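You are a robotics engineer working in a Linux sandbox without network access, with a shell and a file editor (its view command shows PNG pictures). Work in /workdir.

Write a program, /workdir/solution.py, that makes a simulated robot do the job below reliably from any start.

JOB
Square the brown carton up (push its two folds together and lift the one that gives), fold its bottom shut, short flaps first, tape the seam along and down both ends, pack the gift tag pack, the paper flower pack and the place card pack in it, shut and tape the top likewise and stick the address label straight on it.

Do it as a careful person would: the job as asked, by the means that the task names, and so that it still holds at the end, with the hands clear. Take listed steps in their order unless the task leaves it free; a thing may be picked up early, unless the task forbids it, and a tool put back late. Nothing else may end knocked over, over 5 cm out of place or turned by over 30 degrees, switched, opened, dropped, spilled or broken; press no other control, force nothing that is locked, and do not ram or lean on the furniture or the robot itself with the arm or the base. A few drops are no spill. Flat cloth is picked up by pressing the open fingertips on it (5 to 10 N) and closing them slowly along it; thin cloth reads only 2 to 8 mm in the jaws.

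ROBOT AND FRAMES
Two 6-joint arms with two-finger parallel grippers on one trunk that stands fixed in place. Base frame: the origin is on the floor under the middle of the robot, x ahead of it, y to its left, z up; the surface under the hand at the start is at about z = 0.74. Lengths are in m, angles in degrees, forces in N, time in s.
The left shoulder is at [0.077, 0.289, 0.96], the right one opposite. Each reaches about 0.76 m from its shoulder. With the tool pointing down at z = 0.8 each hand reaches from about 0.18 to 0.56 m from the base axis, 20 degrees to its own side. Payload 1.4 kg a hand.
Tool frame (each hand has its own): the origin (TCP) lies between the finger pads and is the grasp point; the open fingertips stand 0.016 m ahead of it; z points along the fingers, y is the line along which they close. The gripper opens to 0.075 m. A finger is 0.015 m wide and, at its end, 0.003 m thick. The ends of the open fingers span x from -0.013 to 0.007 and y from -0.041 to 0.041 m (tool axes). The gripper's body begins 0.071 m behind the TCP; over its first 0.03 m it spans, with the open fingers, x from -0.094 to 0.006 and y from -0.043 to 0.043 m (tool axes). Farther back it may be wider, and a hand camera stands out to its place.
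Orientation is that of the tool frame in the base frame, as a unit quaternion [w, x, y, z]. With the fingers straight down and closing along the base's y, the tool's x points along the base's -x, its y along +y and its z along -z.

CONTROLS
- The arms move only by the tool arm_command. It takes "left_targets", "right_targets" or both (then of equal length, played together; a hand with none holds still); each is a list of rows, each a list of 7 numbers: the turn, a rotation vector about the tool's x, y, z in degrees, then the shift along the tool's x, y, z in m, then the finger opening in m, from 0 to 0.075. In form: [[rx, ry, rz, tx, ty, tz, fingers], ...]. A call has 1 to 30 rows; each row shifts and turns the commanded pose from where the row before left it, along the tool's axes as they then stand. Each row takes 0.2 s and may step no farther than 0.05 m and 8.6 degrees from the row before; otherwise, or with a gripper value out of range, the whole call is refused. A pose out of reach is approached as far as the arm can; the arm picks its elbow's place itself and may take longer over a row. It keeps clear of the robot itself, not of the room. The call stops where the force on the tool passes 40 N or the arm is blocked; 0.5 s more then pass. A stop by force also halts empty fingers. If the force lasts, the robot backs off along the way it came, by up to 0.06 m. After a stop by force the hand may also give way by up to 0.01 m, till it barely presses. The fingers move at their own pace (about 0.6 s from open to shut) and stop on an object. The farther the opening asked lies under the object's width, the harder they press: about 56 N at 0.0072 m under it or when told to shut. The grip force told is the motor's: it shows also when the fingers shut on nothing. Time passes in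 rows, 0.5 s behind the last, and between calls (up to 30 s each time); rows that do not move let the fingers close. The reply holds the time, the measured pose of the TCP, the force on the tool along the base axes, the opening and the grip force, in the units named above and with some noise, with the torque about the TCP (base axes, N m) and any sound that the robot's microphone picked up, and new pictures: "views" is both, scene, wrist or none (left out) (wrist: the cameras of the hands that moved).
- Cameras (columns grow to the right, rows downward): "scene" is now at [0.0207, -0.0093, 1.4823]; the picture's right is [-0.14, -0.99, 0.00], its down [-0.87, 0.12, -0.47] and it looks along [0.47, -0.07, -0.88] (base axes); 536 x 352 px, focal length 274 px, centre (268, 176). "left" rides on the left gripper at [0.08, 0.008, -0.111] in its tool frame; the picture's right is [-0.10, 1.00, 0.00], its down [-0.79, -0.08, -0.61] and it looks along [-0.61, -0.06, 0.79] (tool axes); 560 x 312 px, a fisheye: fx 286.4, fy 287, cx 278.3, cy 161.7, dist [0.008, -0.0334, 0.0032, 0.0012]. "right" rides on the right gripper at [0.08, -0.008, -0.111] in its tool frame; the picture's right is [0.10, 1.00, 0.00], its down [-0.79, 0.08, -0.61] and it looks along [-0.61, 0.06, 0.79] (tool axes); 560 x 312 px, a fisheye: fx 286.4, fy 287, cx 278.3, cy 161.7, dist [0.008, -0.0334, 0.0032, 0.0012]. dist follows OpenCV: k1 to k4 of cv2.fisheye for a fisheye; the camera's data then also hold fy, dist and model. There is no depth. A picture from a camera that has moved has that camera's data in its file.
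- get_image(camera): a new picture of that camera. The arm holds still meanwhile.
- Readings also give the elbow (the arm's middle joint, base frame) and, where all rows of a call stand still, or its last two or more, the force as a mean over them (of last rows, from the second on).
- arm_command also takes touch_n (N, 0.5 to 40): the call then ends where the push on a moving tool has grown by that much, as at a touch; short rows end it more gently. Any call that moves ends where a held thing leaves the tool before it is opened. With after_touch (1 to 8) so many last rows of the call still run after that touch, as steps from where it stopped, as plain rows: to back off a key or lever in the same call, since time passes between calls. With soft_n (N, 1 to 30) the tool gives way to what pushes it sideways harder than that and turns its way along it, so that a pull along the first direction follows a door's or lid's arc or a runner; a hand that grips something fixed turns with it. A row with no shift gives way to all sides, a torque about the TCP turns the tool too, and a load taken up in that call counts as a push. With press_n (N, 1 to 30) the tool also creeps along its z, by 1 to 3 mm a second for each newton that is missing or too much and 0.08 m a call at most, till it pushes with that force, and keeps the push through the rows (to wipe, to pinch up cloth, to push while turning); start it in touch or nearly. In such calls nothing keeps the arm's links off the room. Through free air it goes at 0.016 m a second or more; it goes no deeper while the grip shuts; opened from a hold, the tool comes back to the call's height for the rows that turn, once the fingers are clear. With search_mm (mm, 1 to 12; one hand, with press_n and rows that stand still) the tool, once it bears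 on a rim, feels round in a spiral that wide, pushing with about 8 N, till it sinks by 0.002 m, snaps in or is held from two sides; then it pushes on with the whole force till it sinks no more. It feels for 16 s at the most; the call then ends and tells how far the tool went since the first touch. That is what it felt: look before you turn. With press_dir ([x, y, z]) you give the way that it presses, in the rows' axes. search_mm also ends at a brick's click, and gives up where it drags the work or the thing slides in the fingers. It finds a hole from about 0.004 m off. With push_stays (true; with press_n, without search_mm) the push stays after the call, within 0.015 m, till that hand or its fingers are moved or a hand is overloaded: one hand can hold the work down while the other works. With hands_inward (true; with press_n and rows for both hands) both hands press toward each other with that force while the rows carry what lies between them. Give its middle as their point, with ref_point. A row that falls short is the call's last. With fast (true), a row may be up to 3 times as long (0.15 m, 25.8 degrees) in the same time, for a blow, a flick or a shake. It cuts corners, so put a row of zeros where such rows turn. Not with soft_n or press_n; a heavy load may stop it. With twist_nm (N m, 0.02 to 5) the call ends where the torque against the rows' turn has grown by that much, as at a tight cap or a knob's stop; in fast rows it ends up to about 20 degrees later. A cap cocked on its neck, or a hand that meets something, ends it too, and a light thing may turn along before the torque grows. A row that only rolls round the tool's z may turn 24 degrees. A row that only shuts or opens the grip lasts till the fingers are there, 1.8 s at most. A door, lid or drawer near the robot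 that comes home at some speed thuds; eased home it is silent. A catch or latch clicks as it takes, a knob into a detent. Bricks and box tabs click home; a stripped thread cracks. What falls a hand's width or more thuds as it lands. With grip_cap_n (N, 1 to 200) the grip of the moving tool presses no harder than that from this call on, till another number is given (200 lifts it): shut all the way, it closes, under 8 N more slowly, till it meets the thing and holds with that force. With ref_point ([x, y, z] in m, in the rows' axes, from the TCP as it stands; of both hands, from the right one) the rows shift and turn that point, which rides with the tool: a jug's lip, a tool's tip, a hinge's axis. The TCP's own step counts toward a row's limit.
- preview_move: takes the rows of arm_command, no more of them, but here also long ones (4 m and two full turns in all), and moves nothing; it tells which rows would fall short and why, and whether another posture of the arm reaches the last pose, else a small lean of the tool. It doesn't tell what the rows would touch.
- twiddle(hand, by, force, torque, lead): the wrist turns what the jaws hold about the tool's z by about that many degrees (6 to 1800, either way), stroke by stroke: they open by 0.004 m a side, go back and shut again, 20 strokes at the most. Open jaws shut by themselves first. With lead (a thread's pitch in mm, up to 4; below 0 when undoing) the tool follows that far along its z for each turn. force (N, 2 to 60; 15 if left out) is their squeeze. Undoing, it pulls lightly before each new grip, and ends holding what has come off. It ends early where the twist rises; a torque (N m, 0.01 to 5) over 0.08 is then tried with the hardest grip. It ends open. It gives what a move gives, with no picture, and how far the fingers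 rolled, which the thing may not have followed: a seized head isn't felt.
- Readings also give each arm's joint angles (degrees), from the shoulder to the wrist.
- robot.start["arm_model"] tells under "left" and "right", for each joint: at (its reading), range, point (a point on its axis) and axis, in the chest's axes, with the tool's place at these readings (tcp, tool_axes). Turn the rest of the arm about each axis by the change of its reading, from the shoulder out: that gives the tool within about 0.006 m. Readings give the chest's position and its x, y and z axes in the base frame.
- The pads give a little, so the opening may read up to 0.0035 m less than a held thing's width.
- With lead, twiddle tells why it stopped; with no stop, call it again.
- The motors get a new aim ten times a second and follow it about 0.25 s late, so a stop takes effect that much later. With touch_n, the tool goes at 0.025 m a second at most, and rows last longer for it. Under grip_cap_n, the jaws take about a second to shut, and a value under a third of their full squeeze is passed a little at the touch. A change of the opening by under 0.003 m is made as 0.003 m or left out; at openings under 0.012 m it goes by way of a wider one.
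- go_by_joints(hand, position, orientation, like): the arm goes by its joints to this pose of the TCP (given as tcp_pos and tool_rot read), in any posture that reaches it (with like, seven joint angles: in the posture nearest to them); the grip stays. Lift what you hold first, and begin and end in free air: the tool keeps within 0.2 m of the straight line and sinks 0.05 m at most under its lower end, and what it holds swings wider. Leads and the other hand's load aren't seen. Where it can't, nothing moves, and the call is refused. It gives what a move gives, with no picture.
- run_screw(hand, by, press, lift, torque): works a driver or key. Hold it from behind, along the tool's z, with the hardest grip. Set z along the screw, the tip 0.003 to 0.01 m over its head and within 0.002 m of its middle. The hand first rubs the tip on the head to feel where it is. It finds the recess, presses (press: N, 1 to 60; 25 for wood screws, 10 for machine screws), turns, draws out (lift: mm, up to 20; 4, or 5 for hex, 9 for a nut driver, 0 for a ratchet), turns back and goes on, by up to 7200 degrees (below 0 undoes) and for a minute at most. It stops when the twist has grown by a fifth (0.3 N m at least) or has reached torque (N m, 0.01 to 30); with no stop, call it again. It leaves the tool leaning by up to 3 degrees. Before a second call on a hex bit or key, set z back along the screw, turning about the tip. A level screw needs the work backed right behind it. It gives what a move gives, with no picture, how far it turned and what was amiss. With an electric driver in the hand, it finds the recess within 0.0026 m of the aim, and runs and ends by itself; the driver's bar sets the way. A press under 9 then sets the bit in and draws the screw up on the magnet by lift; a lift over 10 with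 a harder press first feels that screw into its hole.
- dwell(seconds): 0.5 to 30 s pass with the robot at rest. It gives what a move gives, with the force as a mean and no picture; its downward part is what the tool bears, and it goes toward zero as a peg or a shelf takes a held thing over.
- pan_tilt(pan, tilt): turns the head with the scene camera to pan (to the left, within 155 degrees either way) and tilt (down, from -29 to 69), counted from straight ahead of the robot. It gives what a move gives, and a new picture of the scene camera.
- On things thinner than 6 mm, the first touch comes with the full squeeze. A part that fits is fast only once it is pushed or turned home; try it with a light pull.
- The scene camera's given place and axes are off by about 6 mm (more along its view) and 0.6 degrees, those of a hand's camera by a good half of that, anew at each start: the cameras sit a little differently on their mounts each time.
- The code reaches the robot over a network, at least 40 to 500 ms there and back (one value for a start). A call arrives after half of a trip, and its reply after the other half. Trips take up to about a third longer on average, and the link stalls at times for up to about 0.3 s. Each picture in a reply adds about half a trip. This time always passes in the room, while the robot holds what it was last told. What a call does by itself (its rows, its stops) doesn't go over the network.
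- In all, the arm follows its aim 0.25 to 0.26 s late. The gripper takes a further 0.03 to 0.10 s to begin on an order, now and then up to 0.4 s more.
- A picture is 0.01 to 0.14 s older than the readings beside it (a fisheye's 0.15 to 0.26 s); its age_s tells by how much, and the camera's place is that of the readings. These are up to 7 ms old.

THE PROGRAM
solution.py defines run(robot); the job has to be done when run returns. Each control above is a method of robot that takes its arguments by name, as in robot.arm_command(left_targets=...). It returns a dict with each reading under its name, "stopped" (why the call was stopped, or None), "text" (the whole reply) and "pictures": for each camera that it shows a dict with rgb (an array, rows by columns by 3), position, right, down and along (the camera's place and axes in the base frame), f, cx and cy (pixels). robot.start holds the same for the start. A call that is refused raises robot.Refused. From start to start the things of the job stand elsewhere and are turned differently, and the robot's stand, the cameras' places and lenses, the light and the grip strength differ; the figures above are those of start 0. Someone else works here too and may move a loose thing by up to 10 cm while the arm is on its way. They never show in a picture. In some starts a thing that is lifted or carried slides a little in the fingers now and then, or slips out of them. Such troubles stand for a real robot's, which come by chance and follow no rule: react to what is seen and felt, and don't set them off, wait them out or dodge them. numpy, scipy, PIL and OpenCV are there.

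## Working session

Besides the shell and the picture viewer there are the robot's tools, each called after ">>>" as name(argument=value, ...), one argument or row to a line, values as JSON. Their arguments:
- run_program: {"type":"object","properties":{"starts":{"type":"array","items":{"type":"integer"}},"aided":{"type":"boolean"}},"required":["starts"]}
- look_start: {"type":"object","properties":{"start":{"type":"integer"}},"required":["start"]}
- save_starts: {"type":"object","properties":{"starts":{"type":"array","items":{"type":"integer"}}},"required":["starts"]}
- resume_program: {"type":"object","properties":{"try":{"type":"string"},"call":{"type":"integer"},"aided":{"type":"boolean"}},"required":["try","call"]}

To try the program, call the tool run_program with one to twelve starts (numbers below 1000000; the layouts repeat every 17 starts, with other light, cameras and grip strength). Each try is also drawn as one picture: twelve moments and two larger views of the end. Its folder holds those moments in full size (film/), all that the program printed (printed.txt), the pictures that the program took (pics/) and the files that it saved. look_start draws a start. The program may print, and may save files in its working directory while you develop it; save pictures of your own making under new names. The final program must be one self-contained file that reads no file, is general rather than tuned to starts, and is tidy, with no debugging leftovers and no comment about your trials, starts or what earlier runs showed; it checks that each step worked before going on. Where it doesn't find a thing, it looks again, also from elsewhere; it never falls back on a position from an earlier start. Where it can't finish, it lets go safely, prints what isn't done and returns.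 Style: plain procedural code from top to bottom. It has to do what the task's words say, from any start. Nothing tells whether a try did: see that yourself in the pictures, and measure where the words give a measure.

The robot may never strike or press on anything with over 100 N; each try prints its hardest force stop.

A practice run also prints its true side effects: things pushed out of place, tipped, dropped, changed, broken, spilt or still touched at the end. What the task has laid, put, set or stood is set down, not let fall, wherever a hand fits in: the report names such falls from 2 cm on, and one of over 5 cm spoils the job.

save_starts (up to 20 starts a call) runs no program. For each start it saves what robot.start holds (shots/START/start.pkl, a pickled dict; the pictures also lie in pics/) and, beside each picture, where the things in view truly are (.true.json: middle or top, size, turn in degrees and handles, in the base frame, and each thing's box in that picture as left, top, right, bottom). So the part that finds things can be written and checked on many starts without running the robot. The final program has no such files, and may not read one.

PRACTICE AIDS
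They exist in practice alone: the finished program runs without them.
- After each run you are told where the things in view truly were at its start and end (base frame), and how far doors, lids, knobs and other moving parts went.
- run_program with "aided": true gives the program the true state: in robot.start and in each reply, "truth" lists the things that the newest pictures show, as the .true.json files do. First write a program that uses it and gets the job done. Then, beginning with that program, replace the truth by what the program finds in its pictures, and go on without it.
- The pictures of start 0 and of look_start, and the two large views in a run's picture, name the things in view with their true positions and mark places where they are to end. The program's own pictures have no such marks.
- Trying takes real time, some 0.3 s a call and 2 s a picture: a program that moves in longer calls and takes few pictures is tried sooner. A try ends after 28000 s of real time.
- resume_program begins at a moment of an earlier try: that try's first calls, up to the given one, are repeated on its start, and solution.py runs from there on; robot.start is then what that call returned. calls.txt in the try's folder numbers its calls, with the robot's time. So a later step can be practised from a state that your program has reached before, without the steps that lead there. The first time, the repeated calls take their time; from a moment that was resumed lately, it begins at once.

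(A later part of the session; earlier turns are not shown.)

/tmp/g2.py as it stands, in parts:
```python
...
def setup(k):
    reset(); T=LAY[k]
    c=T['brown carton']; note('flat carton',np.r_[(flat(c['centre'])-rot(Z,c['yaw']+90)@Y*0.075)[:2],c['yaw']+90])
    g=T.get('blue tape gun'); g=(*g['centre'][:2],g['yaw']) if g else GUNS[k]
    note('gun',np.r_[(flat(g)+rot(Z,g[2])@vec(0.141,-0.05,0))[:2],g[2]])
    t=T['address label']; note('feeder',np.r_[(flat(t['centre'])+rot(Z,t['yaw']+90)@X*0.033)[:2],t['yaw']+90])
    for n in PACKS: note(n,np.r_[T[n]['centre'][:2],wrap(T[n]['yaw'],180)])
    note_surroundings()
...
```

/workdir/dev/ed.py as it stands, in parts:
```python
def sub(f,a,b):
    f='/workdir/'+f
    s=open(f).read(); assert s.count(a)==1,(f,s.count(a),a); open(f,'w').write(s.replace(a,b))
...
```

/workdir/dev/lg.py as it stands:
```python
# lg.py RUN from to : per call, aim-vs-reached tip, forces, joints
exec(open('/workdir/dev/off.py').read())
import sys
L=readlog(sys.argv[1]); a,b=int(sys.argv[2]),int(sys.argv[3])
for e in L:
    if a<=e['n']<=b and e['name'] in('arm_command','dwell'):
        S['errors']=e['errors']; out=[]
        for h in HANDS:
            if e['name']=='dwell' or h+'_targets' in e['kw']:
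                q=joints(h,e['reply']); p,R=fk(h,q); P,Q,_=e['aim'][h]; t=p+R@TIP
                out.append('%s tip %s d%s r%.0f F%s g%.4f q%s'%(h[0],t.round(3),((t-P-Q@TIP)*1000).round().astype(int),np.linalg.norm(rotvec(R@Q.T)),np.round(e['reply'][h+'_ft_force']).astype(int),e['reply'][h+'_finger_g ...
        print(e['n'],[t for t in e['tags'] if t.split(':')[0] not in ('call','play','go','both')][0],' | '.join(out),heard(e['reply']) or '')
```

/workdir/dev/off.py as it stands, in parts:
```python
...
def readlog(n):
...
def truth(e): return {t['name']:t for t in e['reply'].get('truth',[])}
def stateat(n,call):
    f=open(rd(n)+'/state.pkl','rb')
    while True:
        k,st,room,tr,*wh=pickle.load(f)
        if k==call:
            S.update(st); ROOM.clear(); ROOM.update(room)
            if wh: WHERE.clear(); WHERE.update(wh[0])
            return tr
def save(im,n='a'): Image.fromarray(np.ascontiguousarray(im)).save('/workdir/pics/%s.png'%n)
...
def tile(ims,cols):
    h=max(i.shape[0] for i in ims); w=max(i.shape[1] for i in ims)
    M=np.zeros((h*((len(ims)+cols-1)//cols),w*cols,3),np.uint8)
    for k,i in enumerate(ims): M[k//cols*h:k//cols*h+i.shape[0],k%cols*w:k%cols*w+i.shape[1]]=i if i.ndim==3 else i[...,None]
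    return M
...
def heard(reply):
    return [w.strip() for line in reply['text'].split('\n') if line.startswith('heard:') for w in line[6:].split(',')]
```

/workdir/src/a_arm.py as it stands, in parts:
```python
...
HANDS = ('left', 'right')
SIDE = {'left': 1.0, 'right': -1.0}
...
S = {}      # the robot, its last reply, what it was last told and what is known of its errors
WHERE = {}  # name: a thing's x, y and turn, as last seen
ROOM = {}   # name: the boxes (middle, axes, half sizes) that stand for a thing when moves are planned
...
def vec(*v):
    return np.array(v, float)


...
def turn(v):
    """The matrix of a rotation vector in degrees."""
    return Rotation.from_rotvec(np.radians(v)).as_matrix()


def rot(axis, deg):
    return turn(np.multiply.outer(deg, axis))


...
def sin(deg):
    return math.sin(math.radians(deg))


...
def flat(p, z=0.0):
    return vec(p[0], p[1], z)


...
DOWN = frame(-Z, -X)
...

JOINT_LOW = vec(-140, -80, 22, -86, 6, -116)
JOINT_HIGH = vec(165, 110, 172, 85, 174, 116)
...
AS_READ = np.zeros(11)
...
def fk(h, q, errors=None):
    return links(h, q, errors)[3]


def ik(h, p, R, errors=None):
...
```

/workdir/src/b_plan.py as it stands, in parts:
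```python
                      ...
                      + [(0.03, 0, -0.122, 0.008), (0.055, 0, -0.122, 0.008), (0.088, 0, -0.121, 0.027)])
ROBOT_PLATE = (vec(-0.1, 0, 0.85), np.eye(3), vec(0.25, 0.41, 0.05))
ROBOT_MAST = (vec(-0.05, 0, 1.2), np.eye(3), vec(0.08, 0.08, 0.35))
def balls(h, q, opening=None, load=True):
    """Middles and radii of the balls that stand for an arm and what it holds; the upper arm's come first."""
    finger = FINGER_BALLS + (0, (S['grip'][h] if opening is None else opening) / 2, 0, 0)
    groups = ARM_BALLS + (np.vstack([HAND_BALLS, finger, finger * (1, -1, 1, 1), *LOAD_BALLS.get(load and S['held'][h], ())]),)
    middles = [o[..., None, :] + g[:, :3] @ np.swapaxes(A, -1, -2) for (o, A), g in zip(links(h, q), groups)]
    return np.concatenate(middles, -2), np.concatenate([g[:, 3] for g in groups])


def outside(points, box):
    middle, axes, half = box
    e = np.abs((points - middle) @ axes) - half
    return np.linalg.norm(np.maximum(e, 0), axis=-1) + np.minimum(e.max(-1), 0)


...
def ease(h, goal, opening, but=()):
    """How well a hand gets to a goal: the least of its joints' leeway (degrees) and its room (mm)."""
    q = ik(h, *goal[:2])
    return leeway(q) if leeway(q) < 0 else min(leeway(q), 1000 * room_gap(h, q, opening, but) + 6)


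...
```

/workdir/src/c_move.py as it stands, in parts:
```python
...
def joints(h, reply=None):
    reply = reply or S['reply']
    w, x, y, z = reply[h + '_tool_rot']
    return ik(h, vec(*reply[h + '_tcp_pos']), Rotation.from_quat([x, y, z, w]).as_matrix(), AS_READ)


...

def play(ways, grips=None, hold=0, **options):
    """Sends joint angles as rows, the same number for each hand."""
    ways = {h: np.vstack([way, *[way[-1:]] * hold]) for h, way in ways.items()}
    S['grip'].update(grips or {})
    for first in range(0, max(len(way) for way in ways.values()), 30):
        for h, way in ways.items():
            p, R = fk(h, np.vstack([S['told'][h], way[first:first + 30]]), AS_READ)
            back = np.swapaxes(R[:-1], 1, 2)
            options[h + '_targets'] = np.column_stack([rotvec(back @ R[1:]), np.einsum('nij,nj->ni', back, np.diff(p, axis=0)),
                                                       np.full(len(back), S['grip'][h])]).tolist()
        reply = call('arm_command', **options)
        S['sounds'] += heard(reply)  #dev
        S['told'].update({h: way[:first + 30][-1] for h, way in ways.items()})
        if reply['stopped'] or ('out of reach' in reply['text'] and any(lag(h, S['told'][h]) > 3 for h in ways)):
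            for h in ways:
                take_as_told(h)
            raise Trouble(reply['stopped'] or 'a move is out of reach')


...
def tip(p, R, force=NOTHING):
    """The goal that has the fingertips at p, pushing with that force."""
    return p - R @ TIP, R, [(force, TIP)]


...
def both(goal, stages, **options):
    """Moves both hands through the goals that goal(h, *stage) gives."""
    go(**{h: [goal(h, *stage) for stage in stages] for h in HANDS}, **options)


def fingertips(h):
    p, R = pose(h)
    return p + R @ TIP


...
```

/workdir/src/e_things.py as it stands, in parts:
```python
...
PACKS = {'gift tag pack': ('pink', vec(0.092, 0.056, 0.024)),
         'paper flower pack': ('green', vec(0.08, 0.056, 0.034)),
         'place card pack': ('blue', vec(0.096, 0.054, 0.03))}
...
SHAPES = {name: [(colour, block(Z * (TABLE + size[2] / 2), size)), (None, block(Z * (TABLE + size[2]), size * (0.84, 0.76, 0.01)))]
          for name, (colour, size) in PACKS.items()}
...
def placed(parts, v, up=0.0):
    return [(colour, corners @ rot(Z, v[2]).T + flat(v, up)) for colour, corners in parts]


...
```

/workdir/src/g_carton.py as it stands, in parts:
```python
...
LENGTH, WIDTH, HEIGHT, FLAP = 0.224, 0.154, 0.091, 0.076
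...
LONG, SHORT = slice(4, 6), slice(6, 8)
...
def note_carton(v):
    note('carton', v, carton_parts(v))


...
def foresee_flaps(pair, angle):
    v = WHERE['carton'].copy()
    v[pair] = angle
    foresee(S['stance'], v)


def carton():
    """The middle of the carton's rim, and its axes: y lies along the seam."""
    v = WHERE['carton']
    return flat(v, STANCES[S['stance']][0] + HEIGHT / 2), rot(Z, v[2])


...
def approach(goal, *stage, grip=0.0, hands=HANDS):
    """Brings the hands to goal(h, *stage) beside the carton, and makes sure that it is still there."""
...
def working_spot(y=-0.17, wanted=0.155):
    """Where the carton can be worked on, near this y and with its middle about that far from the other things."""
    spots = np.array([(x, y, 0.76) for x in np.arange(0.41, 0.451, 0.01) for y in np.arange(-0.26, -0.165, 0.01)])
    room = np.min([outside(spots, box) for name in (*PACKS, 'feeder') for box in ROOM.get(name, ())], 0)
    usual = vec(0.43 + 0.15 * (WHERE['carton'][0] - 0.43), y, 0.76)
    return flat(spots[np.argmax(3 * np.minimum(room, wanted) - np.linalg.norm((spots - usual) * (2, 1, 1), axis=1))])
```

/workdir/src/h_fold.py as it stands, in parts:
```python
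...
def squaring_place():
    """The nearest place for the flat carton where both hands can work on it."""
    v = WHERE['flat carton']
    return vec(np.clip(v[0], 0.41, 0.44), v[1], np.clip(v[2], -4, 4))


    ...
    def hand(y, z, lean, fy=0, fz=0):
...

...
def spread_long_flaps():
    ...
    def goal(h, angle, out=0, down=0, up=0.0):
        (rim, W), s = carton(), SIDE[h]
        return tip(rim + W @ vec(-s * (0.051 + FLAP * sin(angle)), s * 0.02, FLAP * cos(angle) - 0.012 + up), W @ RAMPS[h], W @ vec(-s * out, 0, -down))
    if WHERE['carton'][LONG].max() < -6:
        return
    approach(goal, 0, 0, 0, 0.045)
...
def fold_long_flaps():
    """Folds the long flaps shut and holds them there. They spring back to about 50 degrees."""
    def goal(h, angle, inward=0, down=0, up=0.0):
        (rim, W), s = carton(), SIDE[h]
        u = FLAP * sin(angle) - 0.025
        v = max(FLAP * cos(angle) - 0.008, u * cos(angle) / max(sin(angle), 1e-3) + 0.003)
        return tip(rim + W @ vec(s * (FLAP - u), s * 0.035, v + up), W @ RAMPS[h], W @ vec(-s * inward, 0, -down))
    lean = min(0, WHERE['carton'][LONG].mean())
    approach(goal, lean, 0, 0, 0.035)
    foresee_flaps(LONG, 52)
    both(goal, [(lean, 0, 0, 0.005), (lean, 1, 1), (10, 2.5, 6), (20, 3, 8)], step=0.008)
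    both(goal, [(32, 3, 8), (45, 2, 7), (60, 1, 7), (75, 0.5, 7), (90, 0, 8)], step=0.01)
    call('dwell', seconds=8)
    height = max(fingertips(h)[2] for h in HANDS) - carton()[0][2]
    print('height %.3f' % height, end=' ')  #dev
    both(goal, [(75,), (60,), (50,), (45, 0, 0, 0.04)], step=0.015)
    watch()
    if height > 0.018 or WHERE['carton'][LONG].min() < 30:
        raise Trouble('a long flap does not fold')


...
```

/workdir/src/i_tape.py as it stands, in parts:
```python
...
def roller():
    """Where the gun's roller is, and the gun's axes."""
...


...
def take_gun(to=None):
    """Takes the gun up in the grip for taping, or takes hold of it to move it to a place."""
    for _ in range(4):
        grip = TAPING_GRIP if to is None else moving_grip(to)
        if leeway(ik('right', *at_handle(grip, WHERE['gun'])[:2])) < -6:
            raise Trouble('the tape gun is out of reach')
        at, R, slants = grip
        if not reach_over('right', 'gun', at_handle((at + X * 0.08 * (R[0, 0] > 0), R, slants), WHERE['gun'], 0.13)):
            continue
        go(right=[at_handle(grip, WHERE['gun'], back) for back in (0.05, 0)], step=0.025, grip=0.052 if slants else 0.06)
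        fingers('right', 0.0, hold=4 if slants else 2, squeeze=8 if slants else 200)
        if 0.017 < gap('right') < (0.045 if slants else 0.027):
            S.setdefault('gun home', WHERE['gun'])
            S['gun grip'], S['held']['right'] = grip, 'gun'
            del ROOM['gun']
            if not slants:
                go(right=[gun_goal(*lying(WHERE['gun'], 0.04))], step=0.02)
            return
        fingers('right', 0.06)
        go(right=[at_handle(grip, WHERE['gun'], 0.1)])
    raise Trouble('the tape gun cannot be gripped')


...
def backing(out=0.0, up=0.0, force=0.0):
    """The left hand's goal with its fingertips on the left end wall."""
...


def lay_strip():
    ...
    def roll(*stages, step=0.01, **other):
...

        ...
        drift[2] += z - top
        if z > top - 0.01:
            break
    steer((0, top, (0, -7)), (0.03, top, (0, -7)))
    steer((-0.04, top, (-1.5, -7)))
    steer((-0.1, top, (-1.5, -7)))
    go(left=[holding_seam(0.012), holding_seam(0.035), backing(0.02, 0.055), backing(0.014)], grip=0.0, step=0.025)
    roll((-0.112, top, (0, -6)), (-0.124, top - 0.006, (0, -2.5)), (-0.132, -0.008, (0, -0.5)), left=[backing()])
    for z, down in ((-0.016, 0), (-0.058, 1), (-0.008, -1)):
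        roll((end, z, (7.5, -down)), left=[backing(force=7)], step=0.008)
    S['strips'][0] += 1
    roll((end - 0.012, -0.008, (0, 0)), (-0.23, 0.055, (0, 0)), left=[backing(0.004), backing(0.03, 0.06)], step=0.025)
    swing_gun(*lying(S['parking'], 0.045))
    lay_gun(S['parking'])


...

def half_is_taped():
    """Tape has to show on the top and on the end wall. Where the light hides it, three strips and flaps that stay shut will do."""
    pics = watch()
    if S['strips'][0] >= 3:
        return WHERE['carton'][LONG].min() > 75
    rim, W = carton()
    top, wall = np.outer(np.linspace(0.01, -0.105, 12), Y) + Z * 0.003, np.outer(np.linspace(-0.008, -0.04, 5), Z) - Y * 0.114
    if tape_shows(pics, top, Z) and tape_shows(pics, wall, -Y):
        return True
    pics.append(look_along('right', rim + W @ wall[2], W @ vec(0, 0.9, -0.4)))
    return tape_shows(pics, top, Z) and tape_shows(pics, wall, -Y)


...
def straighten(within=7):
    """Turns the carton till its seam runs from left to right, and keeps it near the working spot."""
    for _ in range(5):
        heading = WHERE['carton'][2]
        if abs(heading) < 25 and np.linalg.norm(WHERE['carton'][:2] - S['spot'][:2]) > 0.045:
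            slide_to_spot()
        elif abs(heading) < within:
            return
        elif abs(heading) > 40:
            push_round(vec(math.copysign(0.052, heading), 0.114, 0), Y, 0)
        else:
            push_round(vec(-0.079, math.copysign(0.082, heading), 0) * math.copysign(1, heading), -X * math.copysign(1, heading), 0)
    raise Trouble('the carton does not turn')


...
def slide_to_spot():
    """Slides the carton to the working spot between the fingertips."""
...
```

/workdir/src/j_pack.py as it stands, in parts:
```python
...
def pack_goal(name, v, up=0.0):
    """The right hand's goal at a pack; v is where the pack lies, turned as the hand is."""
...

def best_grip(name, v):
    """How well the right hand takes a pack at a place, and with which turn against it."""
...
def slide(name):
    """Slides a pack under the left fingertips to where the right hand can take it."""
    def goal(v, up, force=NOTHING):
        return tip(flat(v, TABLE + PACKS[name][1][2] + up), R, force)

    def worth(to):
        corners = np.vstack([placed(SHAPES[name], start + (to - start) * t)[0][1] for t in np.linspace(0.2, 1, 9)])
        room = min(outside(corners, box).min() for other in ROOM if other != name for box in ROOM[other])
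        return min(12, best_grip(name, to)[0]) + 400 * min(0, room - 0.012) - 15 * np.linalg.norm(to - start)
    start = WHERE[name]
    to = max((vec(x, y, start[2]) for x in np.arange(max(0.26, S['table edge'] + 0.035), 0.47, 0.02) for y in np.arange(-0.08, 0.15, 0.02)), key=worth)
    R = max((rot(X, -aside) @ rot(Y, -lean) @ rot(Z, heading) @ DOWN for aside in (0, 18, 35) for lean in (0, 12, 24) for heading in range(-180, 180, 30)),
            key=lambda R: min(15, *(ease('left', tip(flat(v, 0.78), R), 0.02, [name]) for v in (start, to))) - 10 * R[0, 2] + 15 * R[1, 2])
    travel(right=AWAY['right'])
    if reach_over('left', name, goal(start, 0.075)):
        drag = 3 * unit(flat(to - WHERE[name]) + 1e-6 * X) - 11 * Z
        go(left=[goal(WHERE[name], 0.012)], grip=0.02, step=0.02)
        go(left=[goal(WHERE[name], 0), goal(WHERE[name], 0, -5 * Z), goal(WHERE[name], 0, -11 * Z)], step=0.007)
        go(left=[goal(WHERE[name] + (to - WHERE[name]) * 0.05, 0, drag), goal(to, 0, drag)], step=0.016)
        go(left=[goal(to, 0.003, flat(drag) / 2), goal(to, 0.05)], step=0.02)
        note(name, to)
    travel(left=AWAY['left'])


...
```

```bash
cd /workdir; python3 - <<'E'
exec(open('/workdir/dev/off.py').read())
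for d in sorted(glob.glob('/workdir/runs/07[0-9]*')+glob.glob('/workdir/runs/08*')):
    r=os.path.basename(d)
    try: L=readlog(r)
    except Exception: continue
    seq=[]
    for e in L:
        t=truth(e)
        if 'brown carton' in t and e['pics']:
            w=[x['now'] if 'back' not in n else 180-x['now'] for n,x in t.items() if n.endswith('wall')]
            if w: seq.append((e['n'],t['brown carton']['centre'],t['brown carton']['yaw'],w[0]-90))
    for i,(a,b) in enumerate(zip(seq,seq[1:])):
        if a[1][2]<0.76 and b[1][2]>0.85:
            print(r,'y %.3f yaw %.0f sh %.1f -> y %.3f yaw %.0f sh %.1f'%(a[1][1],a[2]+90,a[3],b[1][1],b[2]+90,b[3]),'x %.3f -> %.3f'%(a[1][0],b[1][0]+0.076))
for k,T in enumerate(LAY):
    c=T['brown carton']; m=flat(c['centre'])-rot(Z,c['yaw']+90)@Y*0.075
    print(k,m[:2].round(3),c['yaw']+90,[np.round(T[n]['centre'][:2],2).tolist() for n in PACKS],np.round(T['address label']['centre'][:2],2))
E
```

```text
070_start0 y -0.201 yaw -2 sh 2.3 -> y -0.170 yaw -1 sh 1.4 x 0.422 -> 0.424
070_start3 y -0.224 yaw 2 sh 2.4 -> y -0.167 yaw -1 sh 0.5 x 0.391 -> 0.415
070_start9 y -0.209 yaw -4 sh 2.3 -> y -0.173 yaw -1 sh 0.6 x 0.449 -> 0.423
076_start0 y -0.179 yaw -1 sh 2.3 -> y -0.168 yaw 1 sh -0.5 x 0.417 -> 0.426
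076_start10 y -0.303 yaw 2 sh 2.3 -> y -0.241 yaw 0 sh 0.0 x 0.447 -> 0.433
076_start9 y -0.212 yaw -6 sh 2.3 -> y -0.171 yaw 0 sh -0.8 x 0.452 -> 0.422
079_start0 y -0.175 yaw 0 sh 1.0 -> y -0.165 yaw 1 sh -2.1 x 0.419 -> 0.425
079_start15 y -0.082 yaw -1 sh 2.3 -> y -0.116 yaw -1 sh -18.7 x 0.407 -> 0.434
079_start3 y -0.223 yaw 9 sh 2.4 -> y -0.167 yaw 0 sh 0.3 x 0.390 -> 0.415
079_start6 y -0.235 yaw 2 sh 2.3 -> y -0.187 yaw 0 sh 1.1 x 0.436 -> 0.431
082_start15 y -0.082 yaw -1 sh 2.3 -> y -0.148 yaw 0 sh -7.9 x 0.408 -> 0.423
082_start20 y -0.224 yaw 8 sh 2.3 -> y -0.169 yaw 1 sh 0.5 x 0.384 -> 0.413
082_start23 y -0.245 yaw 4 sh 2.3 -> y -0.193 yaw -1 sh 1.8 x 0.440 -> 0.431
082_start8 y -0.166 yaw 3 sh 1.3 -> y -0.157 yaw 1 sh -3.5 x 0.405 -> 0.425
0 [ 0.417 -0.225] 0.0 [[0.37, 0.03], [0.33, 0.14], [0.44, 0.14]] [0.54 0.1 ]
1 [ 0.417 -0.125] 0.0 [[0.33, 0.12], [0.31, 0.29], [0.43, 0.18]] [0.54 0.2 ]
2 [ 0.391 -0.207] -4.0 [[0.26, 0.03], [0.29, 0.16], [0.41, 0.14]] [0.52 0.1 ]
3 [ 0.362 -0.267] 31.0 [[0.26, 0.06], [0.28, 0.21], [0.39, 0.13]] [0.5  0.13]
4 [ 0.444 -0.255] 2.0 [[0.34, 0.04], [0.34, 0.19], [0.46, 0.09]] [0.56 0.11]
5 [ 0.456 -0.198] 0.0 [[0.34, 0.1], [0.34, 0.22], [0.46, 0.12]] [0.57 0.13]
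6 [ 0.44  -0.281] 5.0 [[0.31, -0.03], [0.36, 0.14], [0.46, 0.1]] [0.58 0.05]
7 [ 0.471 -0.26 ] 0.0 [[0.34, -0.02], [0.34, 0.15], [0.44, 0.04]] [0.56 0.07]
8 [ 0.308 -0.215] 4.0 [[0.22, 0.04], [0.21, 0.16], [0.33, 0.08]] [0.48 0.1 ]
9 [ 0.464 -0.259] -28.0 [[0.37, -0.0], [0.4, 0.14], [0.51, 0.03]] [0.62 0.05]
10 [ 0.472 -0.348] 11.0 [[0.34, -0.06], [0.3, 0.1], [0.43, 0.09]] [0.57 0.1 ]
11 [ 0.516 -0.248] -2.0 [[0.36, 0.01], [0.41, 0.17], [0.49, 0.03]] [0.62 0.06]
12 [ 0.447 -0.303] 9.0 [[0.38, -0.0], [0.36, 0.12], [0.5, 0.03]] [0.63 0.05]
13 [ 0.529 -0.13 ] 13.0 [[0.39, 0.11], [0.39, 0.26], [0.5, 0.21]] [0.65 0.21]
14 [ 0.469 -0.259] 12.0 [[0.32, -0.05], [0.33, 0.13], [0.44, 0.1]] [0.53 0.06]
15 [ 0.317 -0.125] 0.0 [[0.22, 0.12], [0.2, 0.26], [0.34, 0.15]] [0.44 0.2 ]
16 [ 0.405 -0.233] -11.0 [[0.34, 0.08], [0.32, 0.24], [0.44, 0.14]] [0.52 0.15]
```

```bash
cd /workdir; python3 dev/lg.py 082_start8 186 218 | cut -c1-250; python3 - <<'E'
exec(open('/workdir/dev/off.py').read())
r='082_start8'
L=readlog(r); ims=[]
for e in L:
    if 186<e['n']<293 and e['pics'] and any(t.startswith('half_is_taped') for t in e['tags']) and 'left' not in e['pics']:
        c=list(e['pics'])[0]
        im=np.asarray(Image.open(e['pics'][c]['file']).convert('RGB')).copy()
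        if c=='scene': im=cv2.resize(im[60:216,160:440],None,fx=2,fy=2,interpolation=cv2.INTER_CUBIC)
        cv2.putText(im,'#%d'%e['n'],(5,15),0,0.5,(255,255,0),1); ims.append(im)
save(tile(ims,3))
E
```

```text
188 travel:394 l tip [ 0.418 -0.102  0.989] d[ 61 -58 -27] r29 F[-5  3 -3] g0.0516 q[28 73 36] 
190 lay_strip:1472 l tip [ 0.416 -0.094  0.907] d[-2  9 -3] r2 F[ 0  1 15] g0.0516 q[30 88 21] 
191 travel:394 r tip [ 0.443 -0.546  0.876] d[  86 -250 -141] r157 F[-2  1 -1] g0.0748 q[39 71 68] 
192 fingers:362 r tip [ 0.442 -0.547  0.875] d[-3  2 -1] r0 F[-2  2  0] g0.0748 q[39 71 68] 
194 take_gun:1361 r tip [ 0.375 -0.593  0.745] d[-1  0 -1] r0 F[-2  2  1] g0.0600 q[46 91 42] 
195 fingers:362 r tip [ 0.376 -0.593  0.745] d[ 0  0 -1] r0 F[0 0 0] g0.0217 q[46 91 42] 
196 take_gun:1368 r tip [ 0.376 -0.591  0.785] d[ 0  2 -1] r0 F[ 1 -1 -6] g0.0217 q[42 88 49] 
197 swing_gun:1331 r tip [ 0.481 -0.439  1.153] d[0 2 1] r0 F[ 2 -1 -3] g0.0217 q[-12 120 -19] 
198 roll:1465 r tip [ 0.455 -0.239  1.15 ] d[-3  3  3] r1 F[ 1 -1 -5] g0.0217 q[-30 132 -14] 
199 roll:1465 r tip [ 0.455 -0.221  1.109] d[-1  1 12] r2 F[ 0 -1 -1] g0.0217 q[-29 143 -28] ['rip']
200 roll:1465 r tip [ 0.45  -0.195  1.106] d[-2 -2 -3] r1 F[-1 -1  3] g0.0217 q[-28 141 -24] ['rip']
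201 roll:1465 r tip [ 0.46  -0.264  1.106] d[-2 -2 -3] r1 F[-1  2  2] g0.0217 q[-29 141 -23] ['rip']
202 roll:1465 r tip [ 0.47  -0.323  1.106] d[-1 -1 -2] r1 F[-1  0  5] g0.0217 q[-25 139 -25] ['rip', 'rip']
203 lay_strip:1488 l tip [ 0.411 -0.04   0.88 ] d[0 2 3] r0 F[0 0 1] g0.0000 q[ 25 104  11] 
204 roll:1465 l tip [ 0.413 -0.055  0.88 ] d[1 2 3] r0 F[-2  2  0] g0.0000 q[ 27 101  12] | r tip [ 0.471 -0.353  1.084] d[-2  1 -1] r0 F[ 0  1 -2] g0.0217 q[-21 142 -32] 
205 roll:1465 l tip [ 0.414 -0.058  0.882] d[ 2 -2  5] r1 F[-3  6 -1] g0.0000 q[ 27 101  11] | r tip [ 0.47  -0.34   1.076] d[-2  7 -1] r2 F[ 1 -7 -6] g0.0217 q[-21 144 -34] ['rip']
206 roll:1465 l tip [ 0.414 -0.058  0.882] d[ 2 -2  5] r1 F[-3  5  0] g0.0000 q[ 27 101  11] | r tip [ 0.469 -0.341  1.029] d[-3  6 -7] r2 F[ 1 -6 -2] g0.0217 q[-16 151 -46] 
207 roll:1465 l tip [ 0.414 -0.058  0.882] d[ 2 -2  5] r1 F[-2  7 -1] g0.0000 q[ 27 101  11] | r tip [ 0.47  -0.34   1.085] d[-2  8  0] r2 F[ 1 -6 -7] g0.0217 q[-22 142 -31] 
208 roll:1465 l tip [ 0.41  -0.025  0.937] d[1 2 0] r0 F[ 0  1 -1] g0.0000 q[19 99 24] | r tip [ 0.484 -0.451  1.149] d[0 0 1] r1 F[-3  3 -6] g0.0217 q[-10 120 -21] ['snap']
209 swing_gun:1331 r tip [ 0.378 -0.593  0.792] d[-2  2  1] r1 F[-2  3 -3] g0.0217 q[42 87 50] 
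210 lay_gun:1381 r tip [ 0.378 -0.593  0.788] d[-2  2  2] r1 F[ 0  1 -2] g0.0217 q[42 87 50] 
211 lay_gun:1382 r tip [ 0.38  -0.594  0.748] d[0 1 2] r1 F[-1  0  0] g0.0217 q[46 90 42] 
212 fingers:362 r tip [ 0.38  -0.595  0.748] d[0 0 2] r1 F[0 0 0] g0.0597 q[46 90 41] 
213 lay_gun:1385 r tip [ 0.379 -0.593  0.833] d[-1  2 -3] r0 F[-2  0 -2] g0.0597 q[38 83 58] 
214 travel:394 l tip [ 0.355 -0.045  1.017] d[-54 -19  80] r65 F[ 1 -1  0] g0.0748 q[20 71 56] | r tip [ 0.352 -0.298  1.017] d[-28 297 181] r156 F[-2  2 -3] g0.0748 q[-4 96 75] 
218 travel:394 r tip [ 0.435 -0.333  0.96 ] d[ 82 -34 -56] r29 F[-4  2 -2] g0.0748 q[17 85 74] 
```

View /workdir/pics/a.png

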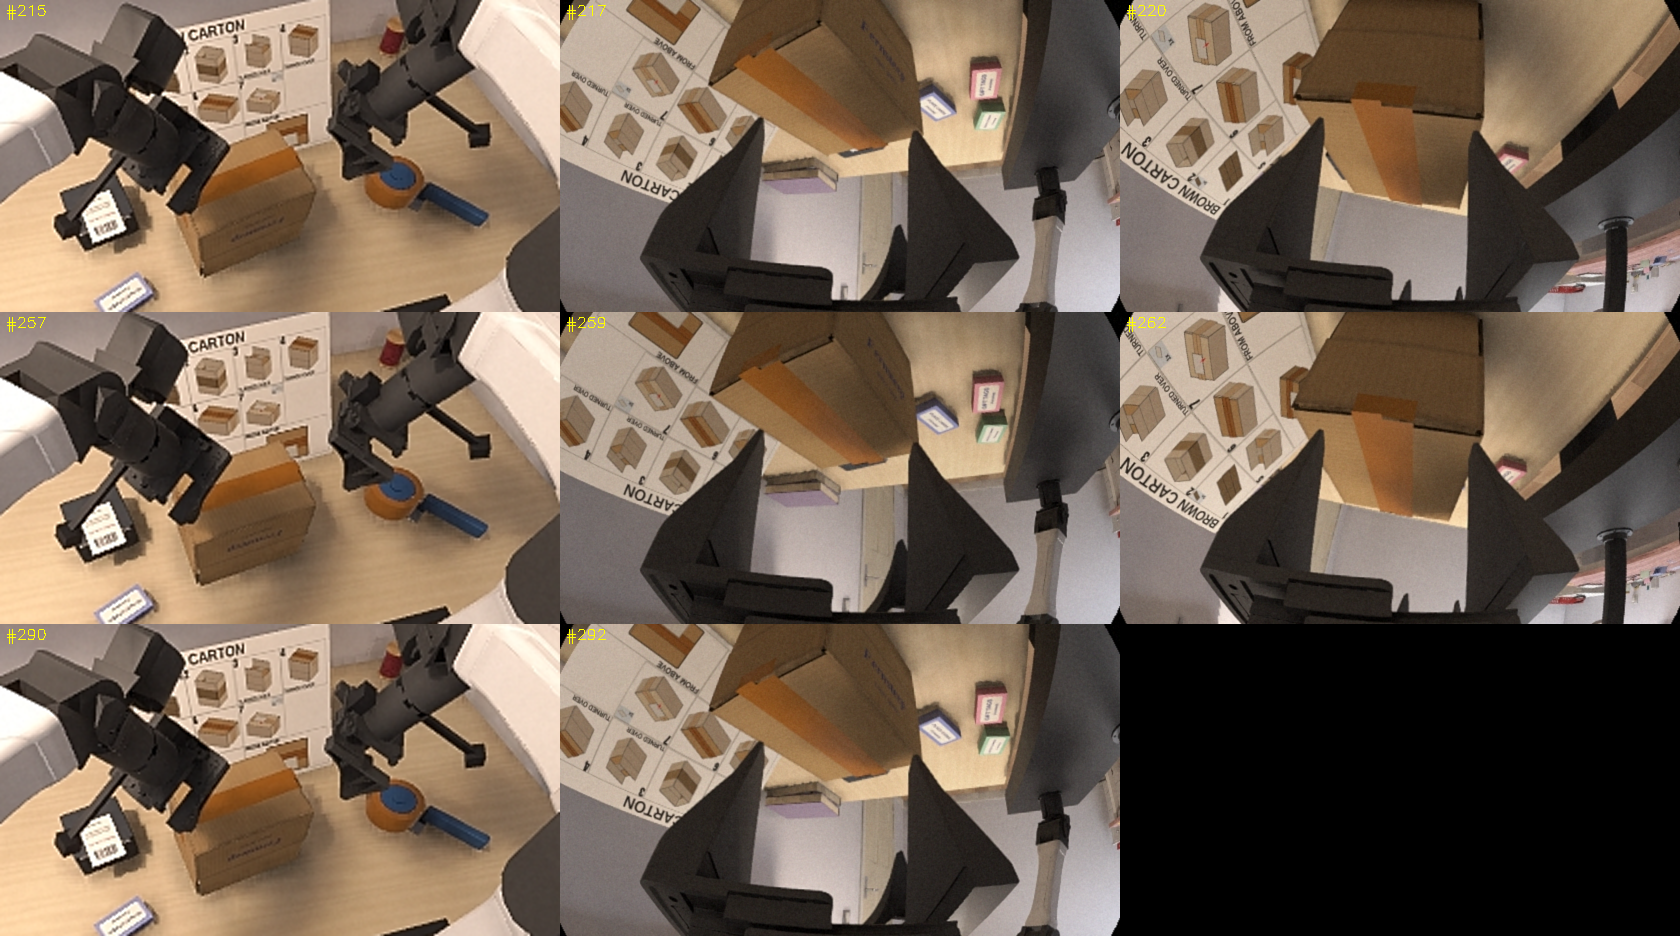

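```bash
cd /workdir; cat > /tmp/w2.py <<'E'
exec(open('/workdir/dev/off.py').read())
import sys
for r in sys.argv[1:]:
    L=readlog(r); E={e['n']:e for e in L}
    for e in L:
        if e['name']=='arm_command' and 'left_targets' in e['kw'] and any(t.startswith('roll:') for t in e['tags']) and E[e['n']-1]['tags'][3].split(':')[0] in('lay_strip','tape_half') and e['n']+4 in E:
            out=[]
            for n in range(e['n'],e['n']+4):
                tr=stateat(r,n); S['reply']=E[n]['reply']; rim,W=carton()
                at=(roller()[0]-rim)@W*1000; lt=(fingertips('left')-rim)@W*1000
                out.append('y%4.0f z%3.0f L%3.0f F%2.0f/%2.0f %s'%(at[1],at[2],lt[1],-E[n]['reply']['right_ft_force'][1],E[n]['reply']['left_ft_force'][1],''.join(w[0] for w in heard(E[n]['reply']) if w!='nothing').ljust(3)))
            print(r,e['n'],' | '.join(out))
E
python3 /tmp/w2.py 082_start8 082_start20 079_start0 079_start3 079_start6
```

```text
082_start8 147 y-131 z-14 L118 F-0/ 1     | y-116 z-19 L114 F 5/ 4 r   | y-117 z-66 L114 F 6/ 5 r   | y-116 z-11 L114 F 5/ 4 r  
082_start8 204 y-131 z-13 L119 F-1/ 2     | y-116 z-20 L115 F 7/ 6 r   | y-116 z-67 L115 F 6/ 5     | y-115 z-11 L115 F 6/ 7    
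082_start8 246 y-131 z-14 L120 F 0/ 2     | y-115 z-20 L115 F 6/ 7     | y-115 z-67 L115 F 6/ 6     | y-115 z-11 L115 F 5/ 6    
082_start8 279 y-130 z-15 L120 F-1/ 2     | y-115 z-22 L115 F 7/ 3     | y-115 z-68 L115 F 6/ 5     | y-114 z-14 L115 F 4/ 4    
082_start20 146 y-133 z -7 L119 F 1/ 0     | y-118 z-14 L113 F 8/ 7 r   | y-117 z-60 L113 F 6/ 6 r   | y-117 z -4 L113 F 4/ 7    
082_start20 203 y-132 z -5 L119 F-1/ 2     | y-117 z-14 L114 F 7/ 8 r   | y-118 z-59 L114 F 4/ 7 r   | y-117 z -4 L114 F 6/ 6    
082_start20 362 y-131 z -6 L118 F-1/ 1     | y-117 z-13 L113 F 8/ 8 r   | y-118 z-59 L113 F 4/ 9 rsr | y-118 z -6 L113 F 7/ 8 rsr
082_start20 410 y-134 z -5 L118 F 0/ 1     | y-118 z-13 L113 F 7/ 8 r   | y-119 z-59 L113 F 5/ 7 rsr | y-119 z -4 L113 F 3/ 6 rsr
079_start0 181 y-133 z-15 L117 F-0/ 2     | y-118 z-22 L114 F 8/ 4 r   | y-119 z-67 L114 F 6/ 5 r   | y-118 z-12 L114 F 6/ 9 r  
079_start0 285 y-133 z-13 L117 F 0/ 1     | y-119 z-19 L114 F 7/ 8 r   | y-119 z-65 L114 F 6/ 6 r   | y-119 z-12 L114 F 6/ 6 r  
079_start3 146 y-132 z-10 L117 F-0/ 0     | y-116 z-15 L113 F 8/ 9 r   | y-116 z-62 L113 F 2/ 7 r   | y-116 z -6 L113 F 6/ 7    
079_start3 203 y-133 z -8 L118 F-0/ 1     | y-116 z-13 L114 F 7/ 6 r   | y-117 z-60 L114 F 5/ 6 r   | y-116 z -7 L114 F 6/ 5    
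079_start6 137 y-133 z-15 L117 F-0/ 3     | y-121 z-21 L114 F 7/ 4 r   | y-121 z-68 L113 F 4/ 5 r   | y-120 z-14 L113 F 5/ 6 r  
079_start6 194 y-132 z-14 L117 F 1/ 1     | y-121 z-21 L114 F 8/ 6 r   | y-120 z-67 L114 F 5/ 5 r   | y-120 z-13 L114 F 6/ 5    
```

```bash
cd /workdir; cat > /tmp/p1.py <<'E'
exec(open('/workdir/dev/off.py').read())
def plate(h,q,opening):
    m,r=balls(h,q,opening); d=outside(m[3:],ROBOT_PLATE)-r[3:]; k=d.argmin(); return round(d[k]*1000),k+3,m[k+3].round(3)
for r,ns,h in (('082_start8',(354,368),'right'),('079_start6',(235,247),'right')):
    L=readlog(r); E={e['n']:e for e in L}
    for n in ns:
        stateat(r,n-1); p,R=fk(h,S['told'][h],AS_READ); print(r,n,[l for l in E[n]['reply']['text'].split('\n') if 'reach' in l][0][:400])
        for row in E[n]['kw'][h+'_targets']:
            p=p+R@vec(*row[3:6]); R=R@turn(row[:3]); q=ik(h,p,R,AS_READ); e=dict(S['errors'])
            a=plate(h,q,row[6]); S['errors']=dict.fromkeys(HANDS,AS_READ); b=plate(h,q,row[6]); S['errors']=e
            print('   ',fk(h,q)[0].round(3),q.round(),a,b[0])
        print('  reached',plate(h,joints(h,E[n]['reply']),0.07))
E
python3 /tmp/p1.py
```

```text
082_start8 354 right hand out of reach, approached as far as the arm can: row 2 (row 2: the arm would meet the robot's body; short by 0.012 m and 0.0 degrees)
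    [0.224 0.037 0.826] [ 66.  37.  89.  52.  88. -18.] (14, np.int64(35), array([0.182, 0.054, 0.876])) 9
    [0.223 0.037 0.811] [ 66.  39.  90.  49.  88. -18.] (13, np.int64(35), array([0.181, 0.054, 0.861])) 8
    [0.222 0.036 0.796] [ 67.  40.  92.  46.  88. -19.] (12, np.int64(35), array([0.18 , 0.053, 0.846])) 7
    [0.222 0.036 0.782] [ 67.  42.  92.  44.  88. -19.] (12, np.int64(35), array([0.18 , 0.053, 0.832])) 7
    [0.222 0.036 0.769] [ 67.  43.  93.  42.  88. -19.] (12, np.int64(35), array([0.18 , 0.053, 0.819])) 7
    [0.222 0.036 0.761] [ 67.  44.  94.  40.  88. -19.] (12, np.int64(35), array([0.18 , 0.053, 0.811])) 7
  reached (11, np.int64(35), array([0.179, 0.053, 0.874]))
082_start8 368 right hand out of reach, approached as far as the arm can: row 2 (row 2: the arm would meet the robot's body; short by 0.006 m and 0.0 degrees)
    [0.222 0.036 0.826] [ 67.  37.  89.  52.  88. -19.] (12, np.int64(35), array([0.18 , 0.053, 0.876])) 8
    [0.222 0.036 0.811] [ 67.  39.  91.  49.  88. -19.] (12, np.int64(35), array([0.18 , 0.053, 0.861])) 7
    [0.222 0.036 0.796] [ 67.  40.  92.  46.  88. -19.] (12, np.int64(35), array([0.18 , 0.053, 0.846])) 7
    [0.222 0.036 0.782] [ 67.  42.  93.  44.  88. -19.] (12, np.int64(35), array([0.18 , 0.053, 0.832])) 7
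    [0.222 0.036 0.769] [ 67.  43.  93.  42.  88. -19.] (12, np.int64(35), array([0.18 , 0.053, 0.819])) 7
    [0.222 0.036 0.761] [ 67.  44.  94.  40.  88. -19.] (12, np.int64(35), array([0.18 , 0.053, 0.811])) 7
  reached (14, np.int64(35), array([0.182, 0.054, 0.867]))
079_start6 235 right hand out of reach, approached as far as the arm can: row 1 (row 1: the arm would meet the robot's body; short by 0.012 m and 0.0 degrees)
    [ 0.211 -0.193  0.941] [ 83.  -9. 139.  61. 144.   6.] (11, np.int64(36), array([ 0.16 , -0.138,  0.927])) 12
    [ 0.22  -0.194  0.925] [ 81.  -8. 142.  53. 145.   2.] (0, np.int64(35), array([ 0.158, -0.17 ,  0.917])) 1
    [ 0.236 -0.195  0.913] [ 76.  -8. 145.  43. 145.  -7.] (6, np.int64(35), array([ 0.174, -0.171,  0.905])) 3
    [ 0.252 -0.196  0.902] [ 71.  -7. 148.  33. 145. -15.] (15, np.int64(25), array([ 0.174, -0.167,  0.924])) 15
  reached (18, np.int64(34), array([ 0.165, -0.175,  0.933]))
079_start6 247 right hand out of reach, approached as far as the arm can: row 1 (row 1: the arm would meet the robot's body; short by 0.01 m and 0.0 degrees)
    [ 0.211 -0.194  0.941] [ 83.  -9. 139.  61. 144.   6.] (11, np.int64(36), array([ 0.16 , -0.139,  0.927])) 11
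    [ 0.219 -0.194  0.925] [ 81.  -8. 142.  53. 145.   2.] (0, np.int64(35), array([ 0.157, -0.171,  0.917])) 1
    [ 0.236 -0.195  0.913] [ 76.  -8. 145.  43. 145.  -7.] (6, np.int64(35), array([ 0.174, -0.171,  0.905])) 3
    [ 0.252 -0.196  0.902] [ 72.  -7. 148.  33. 145. -15.] (14, np.int64(25), array([ 0.174, -0.168,  0.924])) 15
  reached (17, np.int64(34), array([ 0.167, -0.173,  0.931]))
```

```bash
cd /workdir; mkdir -p bak/src082 && cp src/* bak/src082/; python3 - <<'E'
exec(open('dev/ed.py').read())
sub('src/a_arm.py',"JOINT_LOW = vec(-140, -80, 22, -86, 6, -116)","JOINT_LOW = vec(-140, -80, 33, -86, 6, -116)")
sub('src/i_tape.py',"WHERE['gun'])[:2])) < -6:","WHERE['gun'])[:2])) < -19:")
sub('src/b_plan.py',"ROBOT_PLATE = (vec(-0.1, 0, 0.85), np.eye(3), vec(0.25, 0.41, 0.05))","ROBOT_PLATE = (vec(-0.1, 0, 0.85), np.eye(3), vec(0.273, 0.42, 0.07))")
sub('src/c_move.py','''def play(ways, grips=None, hold=0, **options):
    """Sends joint angles as rows, the same number for each hand."""
    ways = {h: np.vstack([way, *[way[-1:]] * hold]) for h, way in ways.items()}
''','''def unhurried(ways):
    """Adds rows where an elbow nears or leaves the stretch: there the hand keeps to its readings only if the arm goes slowly."""
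    ways = {h: np.vstack([S['told'][h], way]) for h, way in ways.items()}
    strain = np.max([np.abs(np.diff(2.4 / np.sin(np.radians(np.maximum(way[:, 2] - 14, 14) / 2)))) for way in ways.values()], 0)
    at = np.concatenate([k + np.arange(1, n + 1) / n for k, n in enumerate(strain.astype(int) + 1)])
    return {h: np.column_stack([np.interp(at, range(len(way)), joint) for joint in way.T]) for h, way in ways.items()}


def play(ways, grips=None, hold=0, **options):
    """Sends joint angles as rows, the same number for each hand."""
    ways = {h: np.vstack([way, *[way[-1:]] * hold]) for h, way in unhurried(ways).items()}
''')
sub('src/h_fold.py',"np.clip(v[0], 0.41, 0.44), v[1], np.clip","np.clip(v[0], 0.41, 0.44), min(v[1], -0.245), np.clip")
sub('src/h_fold.py','''    """The nearest place for the flat carton where both hands can work on it."""''','''    """The nearest place where both hands can work on the flat carton, and from where it need not go to the right, which would skew it."""''')
sub('src/i_tape.py','''    for z, down in ((-0.016, 0), (-0.058, 1), (-0.008, -1)):
        roll((end, z, (7.5, -down)), left=[backing(force=7)], step=0.008)
''','''    push = 9.5 + 1.5 * S['strips'][0]
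    for z, down in ((-0.016, 0), (-0.058, 1), (-0.008, -1)):
        roll((end, z, (push, -down)), left=[backing(force=push - 1)], step=0.008)
''')
sub('src/h_fold.py','''        (rim, W), s = carton(), SIDE[h]
        u = FLAP * sin(angle) - 0.025
''','''        (rim, W), s = carton(), SIDE[h]
        angle = min(0, WHERE['carton'][LONG][HANDS.index(h)]) if angle is None else angle
        u = FLAP * sin(angle) - 0.025
''')
sub('src/h_fold.py','''    lean = min(0, WHERE['carton'][LONG].mean())
    approach(goal, lean, 0, 0, 0.035)
    foresee_flaps(LONG, 52)
    both(goal, [(lean, 0, 0, 0.005), (lean, 1, 1), (10, 2.5, 6), (20, 3, 8)], step=0.008)
''','''    approach(goal, None, 0, 0, 0.035)
    foresee_flaps(LONG, 52)
    both(goal, [(None, 0, 0, 0.005), (None, 1, 1), (10, 2.5, 6), (20, 3, 8)], step=0.008)
''')
sub('src/i_tape.py','''        if abs(heading) < 25 and np.linalg.norm(WHERE['carton'][:2] - S['spot'][:2]) > 0.045:
            slide_to_spot()
        elif abs(heading) < within:
            return
''','''        astray = np.linalg.norm(WHERE['carton'][:2] - S['spot'][:2]) > 0.045
        if abs(heading) < within and not astray:
            return
        if abs(heading) < (25 * astray if WHERE['carton'][LONG].min() > 30 else 50):
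            slide_to_spot()
''')
sub('src/j_pack.py',"for aside in (0, 18, 35) for lean in (0, 12, 24) for heading","for aside in (0, 18, 35) for lean in range(-36, 25, 12) for heading")
E
cat > /tmp/p2.py <<'E'
exec(open('/tmp/g2.py').read().split("if __name__")[0])
def plan(name):
    def worth(to):
        corners = np.vstack([placed(SHAPES[name], start + (to - start) * t)[0][1] for t in np.linspace(0.2, 1, 9)])
        room = min(outside(corners, box).min() for other in ROOM if other != name for box in ROOM[other])
        return min(12, best_grip(name, to)[0]) + 400 * min(0, room - 0.012) - 15 * np.linalg.norm(to - start)
    start = WHERE[name]
    to = max((vec(x, y, start[2]) for x in np.arange(max(0.26, S['table edge'] + 0.035), 0.47, 0.02) for y in np.arange(-0.08, 0.15, 0.02)), key=worth)
    def R(a): return rot(X, -a[0]) @ rot(Y, -a[1]) @ rot(Z, a[2]) @ DOWN
    a = max(((aside,lean,heading) for aside in (0, 18, 35) for lean in range(-36,25,12) for heading in range(-180, 180, 30)),
            key=lambda a: min(15, *(ease('left', tip(flat(v, 0.78), R(a)), 0.02, [name]) for v in (start, to))) - 10 * R(a)[0, 2] + 15 * R(a)[1, 2])
    return to,round(worth(to)),a,[round(ease('left', tip(flat(v, z), R(a)), 0.02, [name])) for v,z in ((start,0.85),(start,0.77),(to,0.77),(to,0.82))]
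for k in range(17):
    setup(k); S['table edge']=min(WHERE['flat carton'][0] - 0.12, *(WHERE[name][0] - 0.035 for name in PACKS))
    S['stance']='upright'; v=WHERE['flat carton']; note_carton(np.r_[0.43,-0.2,0,0,-12,-12,-24,-24]); del ROOM['flat carton']; del ROOM['gun']
    sp=working_spot(-0.21,0.2); note_carton(np.r_[sp[:2],0,0,-12,-12,-24,-24])
    out=[]
    for n in PACKS:
        w,half=best_grip(n,WHERE[n])
        if w<2:
            to,wo,a,e=plan(n); out.append('%s %s %d->%s %d %s %s'%(n[:2],WHERE[n][:2].round(2),w,to[:2].round(2),wo,a,e))
        else: out.append('%s %d/%d'%(n[:2],w,ease('right',pack_goal(n,WHERE[n]+(0,0,half),0.08),0.075,[n])))
        del ROOM[n]
    print(k,sp[:2].round(2),' | '.join(out),flush=True)
E
python3 /tmp/p2.py
```

```text
0 [ 0.43 -0.21] gi 22/14 | pa [0.33 0.14] -24->[0.33 0.08] 11 (0, -24, -120) [7, 22, 18, 10] | pl [0.44 0.14] -46->[0.35 0.06] 10 (0, -12, -120) [6, 21, 21, 20]
1 [ 0.43 -0.21] gi [0.33 0.12] -13->[0.31 0.1 ] 12 (0, -24, -120) [7, 21, 23, 14] | pa [0.31 0.29] -59->[0.31 0.1 ] 9 (0, -24, -90) [12, 28, 21, 13] | pl [0.43 0.18] -57->[0.33 0.08] 10 (0, -12, -120) [11, 17, 33, 24]
2 [ 0.43 -0.21] gi 20/26 | pa [0.29 0.16] -32->[0.26 0.12] 11 (0, -36, 60) [2, 15, 18, 10] | pl [0.41 0.14] -31->[0.38 0.1 ] 11 (0, -12, -120) [12, 23, 28, 19]
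3 [ 0.43 -0.21] gi 22/21 | pa [0.28 0.21] -23->[0.28 0.12] 11 (0, -36, 60) [3, 17, 13, 7] | pl [0.39 0.13] -13->[0.34 0.08] 11 (0, -12, -120) [14, 27, 32, 23]
4 [ 0.43 -0.21] gi 13/24 | pa [0.34 0.19] -21->[0.34 0.08] 10 (0, -24, -120) [8, 18, 17, 8] | pl [0.46 0.09] -19->[0.38 0.06] 11 (0, 0, -120) [19, 30, 29, 32]
5 [ 0.43 -0.21] gi 22/11 | pa [0.34 0.22] -50->[0.34 0.06] 10 (0, -24, 60) [7, 21, 16, 8] | pl [0.46 0.12] -40->[0.36 0.06] 10 (0, -12, -120) [1, 16, 22, 18]
6 [ 0.43 -0.25] gi 9/32 | pa [0.36 0.14] -39->[0.31 0.1 ] 11 (0, -24, -120) [4, 18, 23, 14] | pl [0.46 0.1 ] -46->[0.41 0.02] 11 (0, 0, -120) [19, 28, 29, 24]
7 [ 0.43 -0.22] gi 16/13 | pa [0.34 0.15] -42->[0.34 0.08] 11 (0, -24, -120) [7, 22, 17, 9] | pl [0.44 0.04] -4->[0.38 0.06] 11 (0, 0, -120) [16, 19, 35, 32]
8 [ 0.43 -0.21] gi [0.22 0.04] -5->[0.26 0.02] 11 (0, -24, 30) [17, 14, 24, 16] | pa [0.21 0.16] -11->[0.26 0.  ] 9 (0, -24, 60) [20, 30, 17, 17] | pl 24/12
9 [ 0.43 -0.23] gi 22/21 | pa [0.4  0.14] -51->[0.37 0.04] 10 (0, -12, -120) [13, 25, 21, 16] | pl [0.51 0.03] -14->[0.39 0.04] 10 (0, 12, -120) [20, 19, 30, 31]
10 [ 0.45 -0.26] gi [ 0.34 -0.06] -3->[ 0.35 -0.04] 12 (0, -12, -150) [3, 16, 16, 12] | pa 18/7 | pl [0.43 0.09] -32->[0.39 0.04] 11 (0, -12, -120) [3, 18, 21, 13]
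11 [ 0.43 -0.23] gi [0.36 0.01] 0->[0.36 0.04] 12 (0, -12, 0) [3, 17, 21, 12] | pa [0.41 0.17] -31->[0.38 0.06] 10 (0, -12, -120) [14, 20, 24, 16] | pl [0.49 0.03] -2->[0.4  0.04] 11 (0, 0, 60) [3, 18, 24, 24]
12 [ 0.43 -0.25] gi 7/18 | pa [0.36 0.12] -16->[0.36 0.06] 11 (0, -12, -120) [17, 30, 27, 19] | pl [0.5  0.03] -44->[0.42 0.  ] 11 (0, 12, 0) [1, 17, 35, 31]
13 [ 0.43 -0.21] gi [0.39 0.11] -34->[0.39 0.06] 0 (0, -12, -120) [13, 28, 23, 14] | pa [0.39 0.26] -67->[0.39 0.06] 5 (0, -12, -90) [16, 31, 17, 11] | pl [0.5  0.21] -94->[0.39 0.1 ] 10 (0, 0, -90) [16, 31, 35, 31]
14 [ 0.44 -0.26] gi 17/12 | pa 9/9 | pl [0.44 0.1 ] -32->[0.38 0.04] 11 (0, -12, -120) [4, 13, 23, 14]
15 [ 0.43 -0.21] gi [0.22 0.12] -34->[0.28 0.02] 10 (0, -24, 60) [20, 29, 21, 15] | pa [0.2  0.26] -40->[0.3  0.06] 4 (0, -24, 60) [20, 20, 23, 15] | pl [0.34 0.15] -11->[0.3  0.12] 11 (0, -24, -120) [6, 21, 25, 16]
16 [ 0.43 -0.21] gi 22/11 | pa [0.32 0.24] -60->[0.32 0.08] 10 (0, -24, -90) [10, 25, 17, 9] | pl [0.44 0.14] -25->[0.36 0.06] 10 (0, 0, -120) [26, 17, 30, 33]
```

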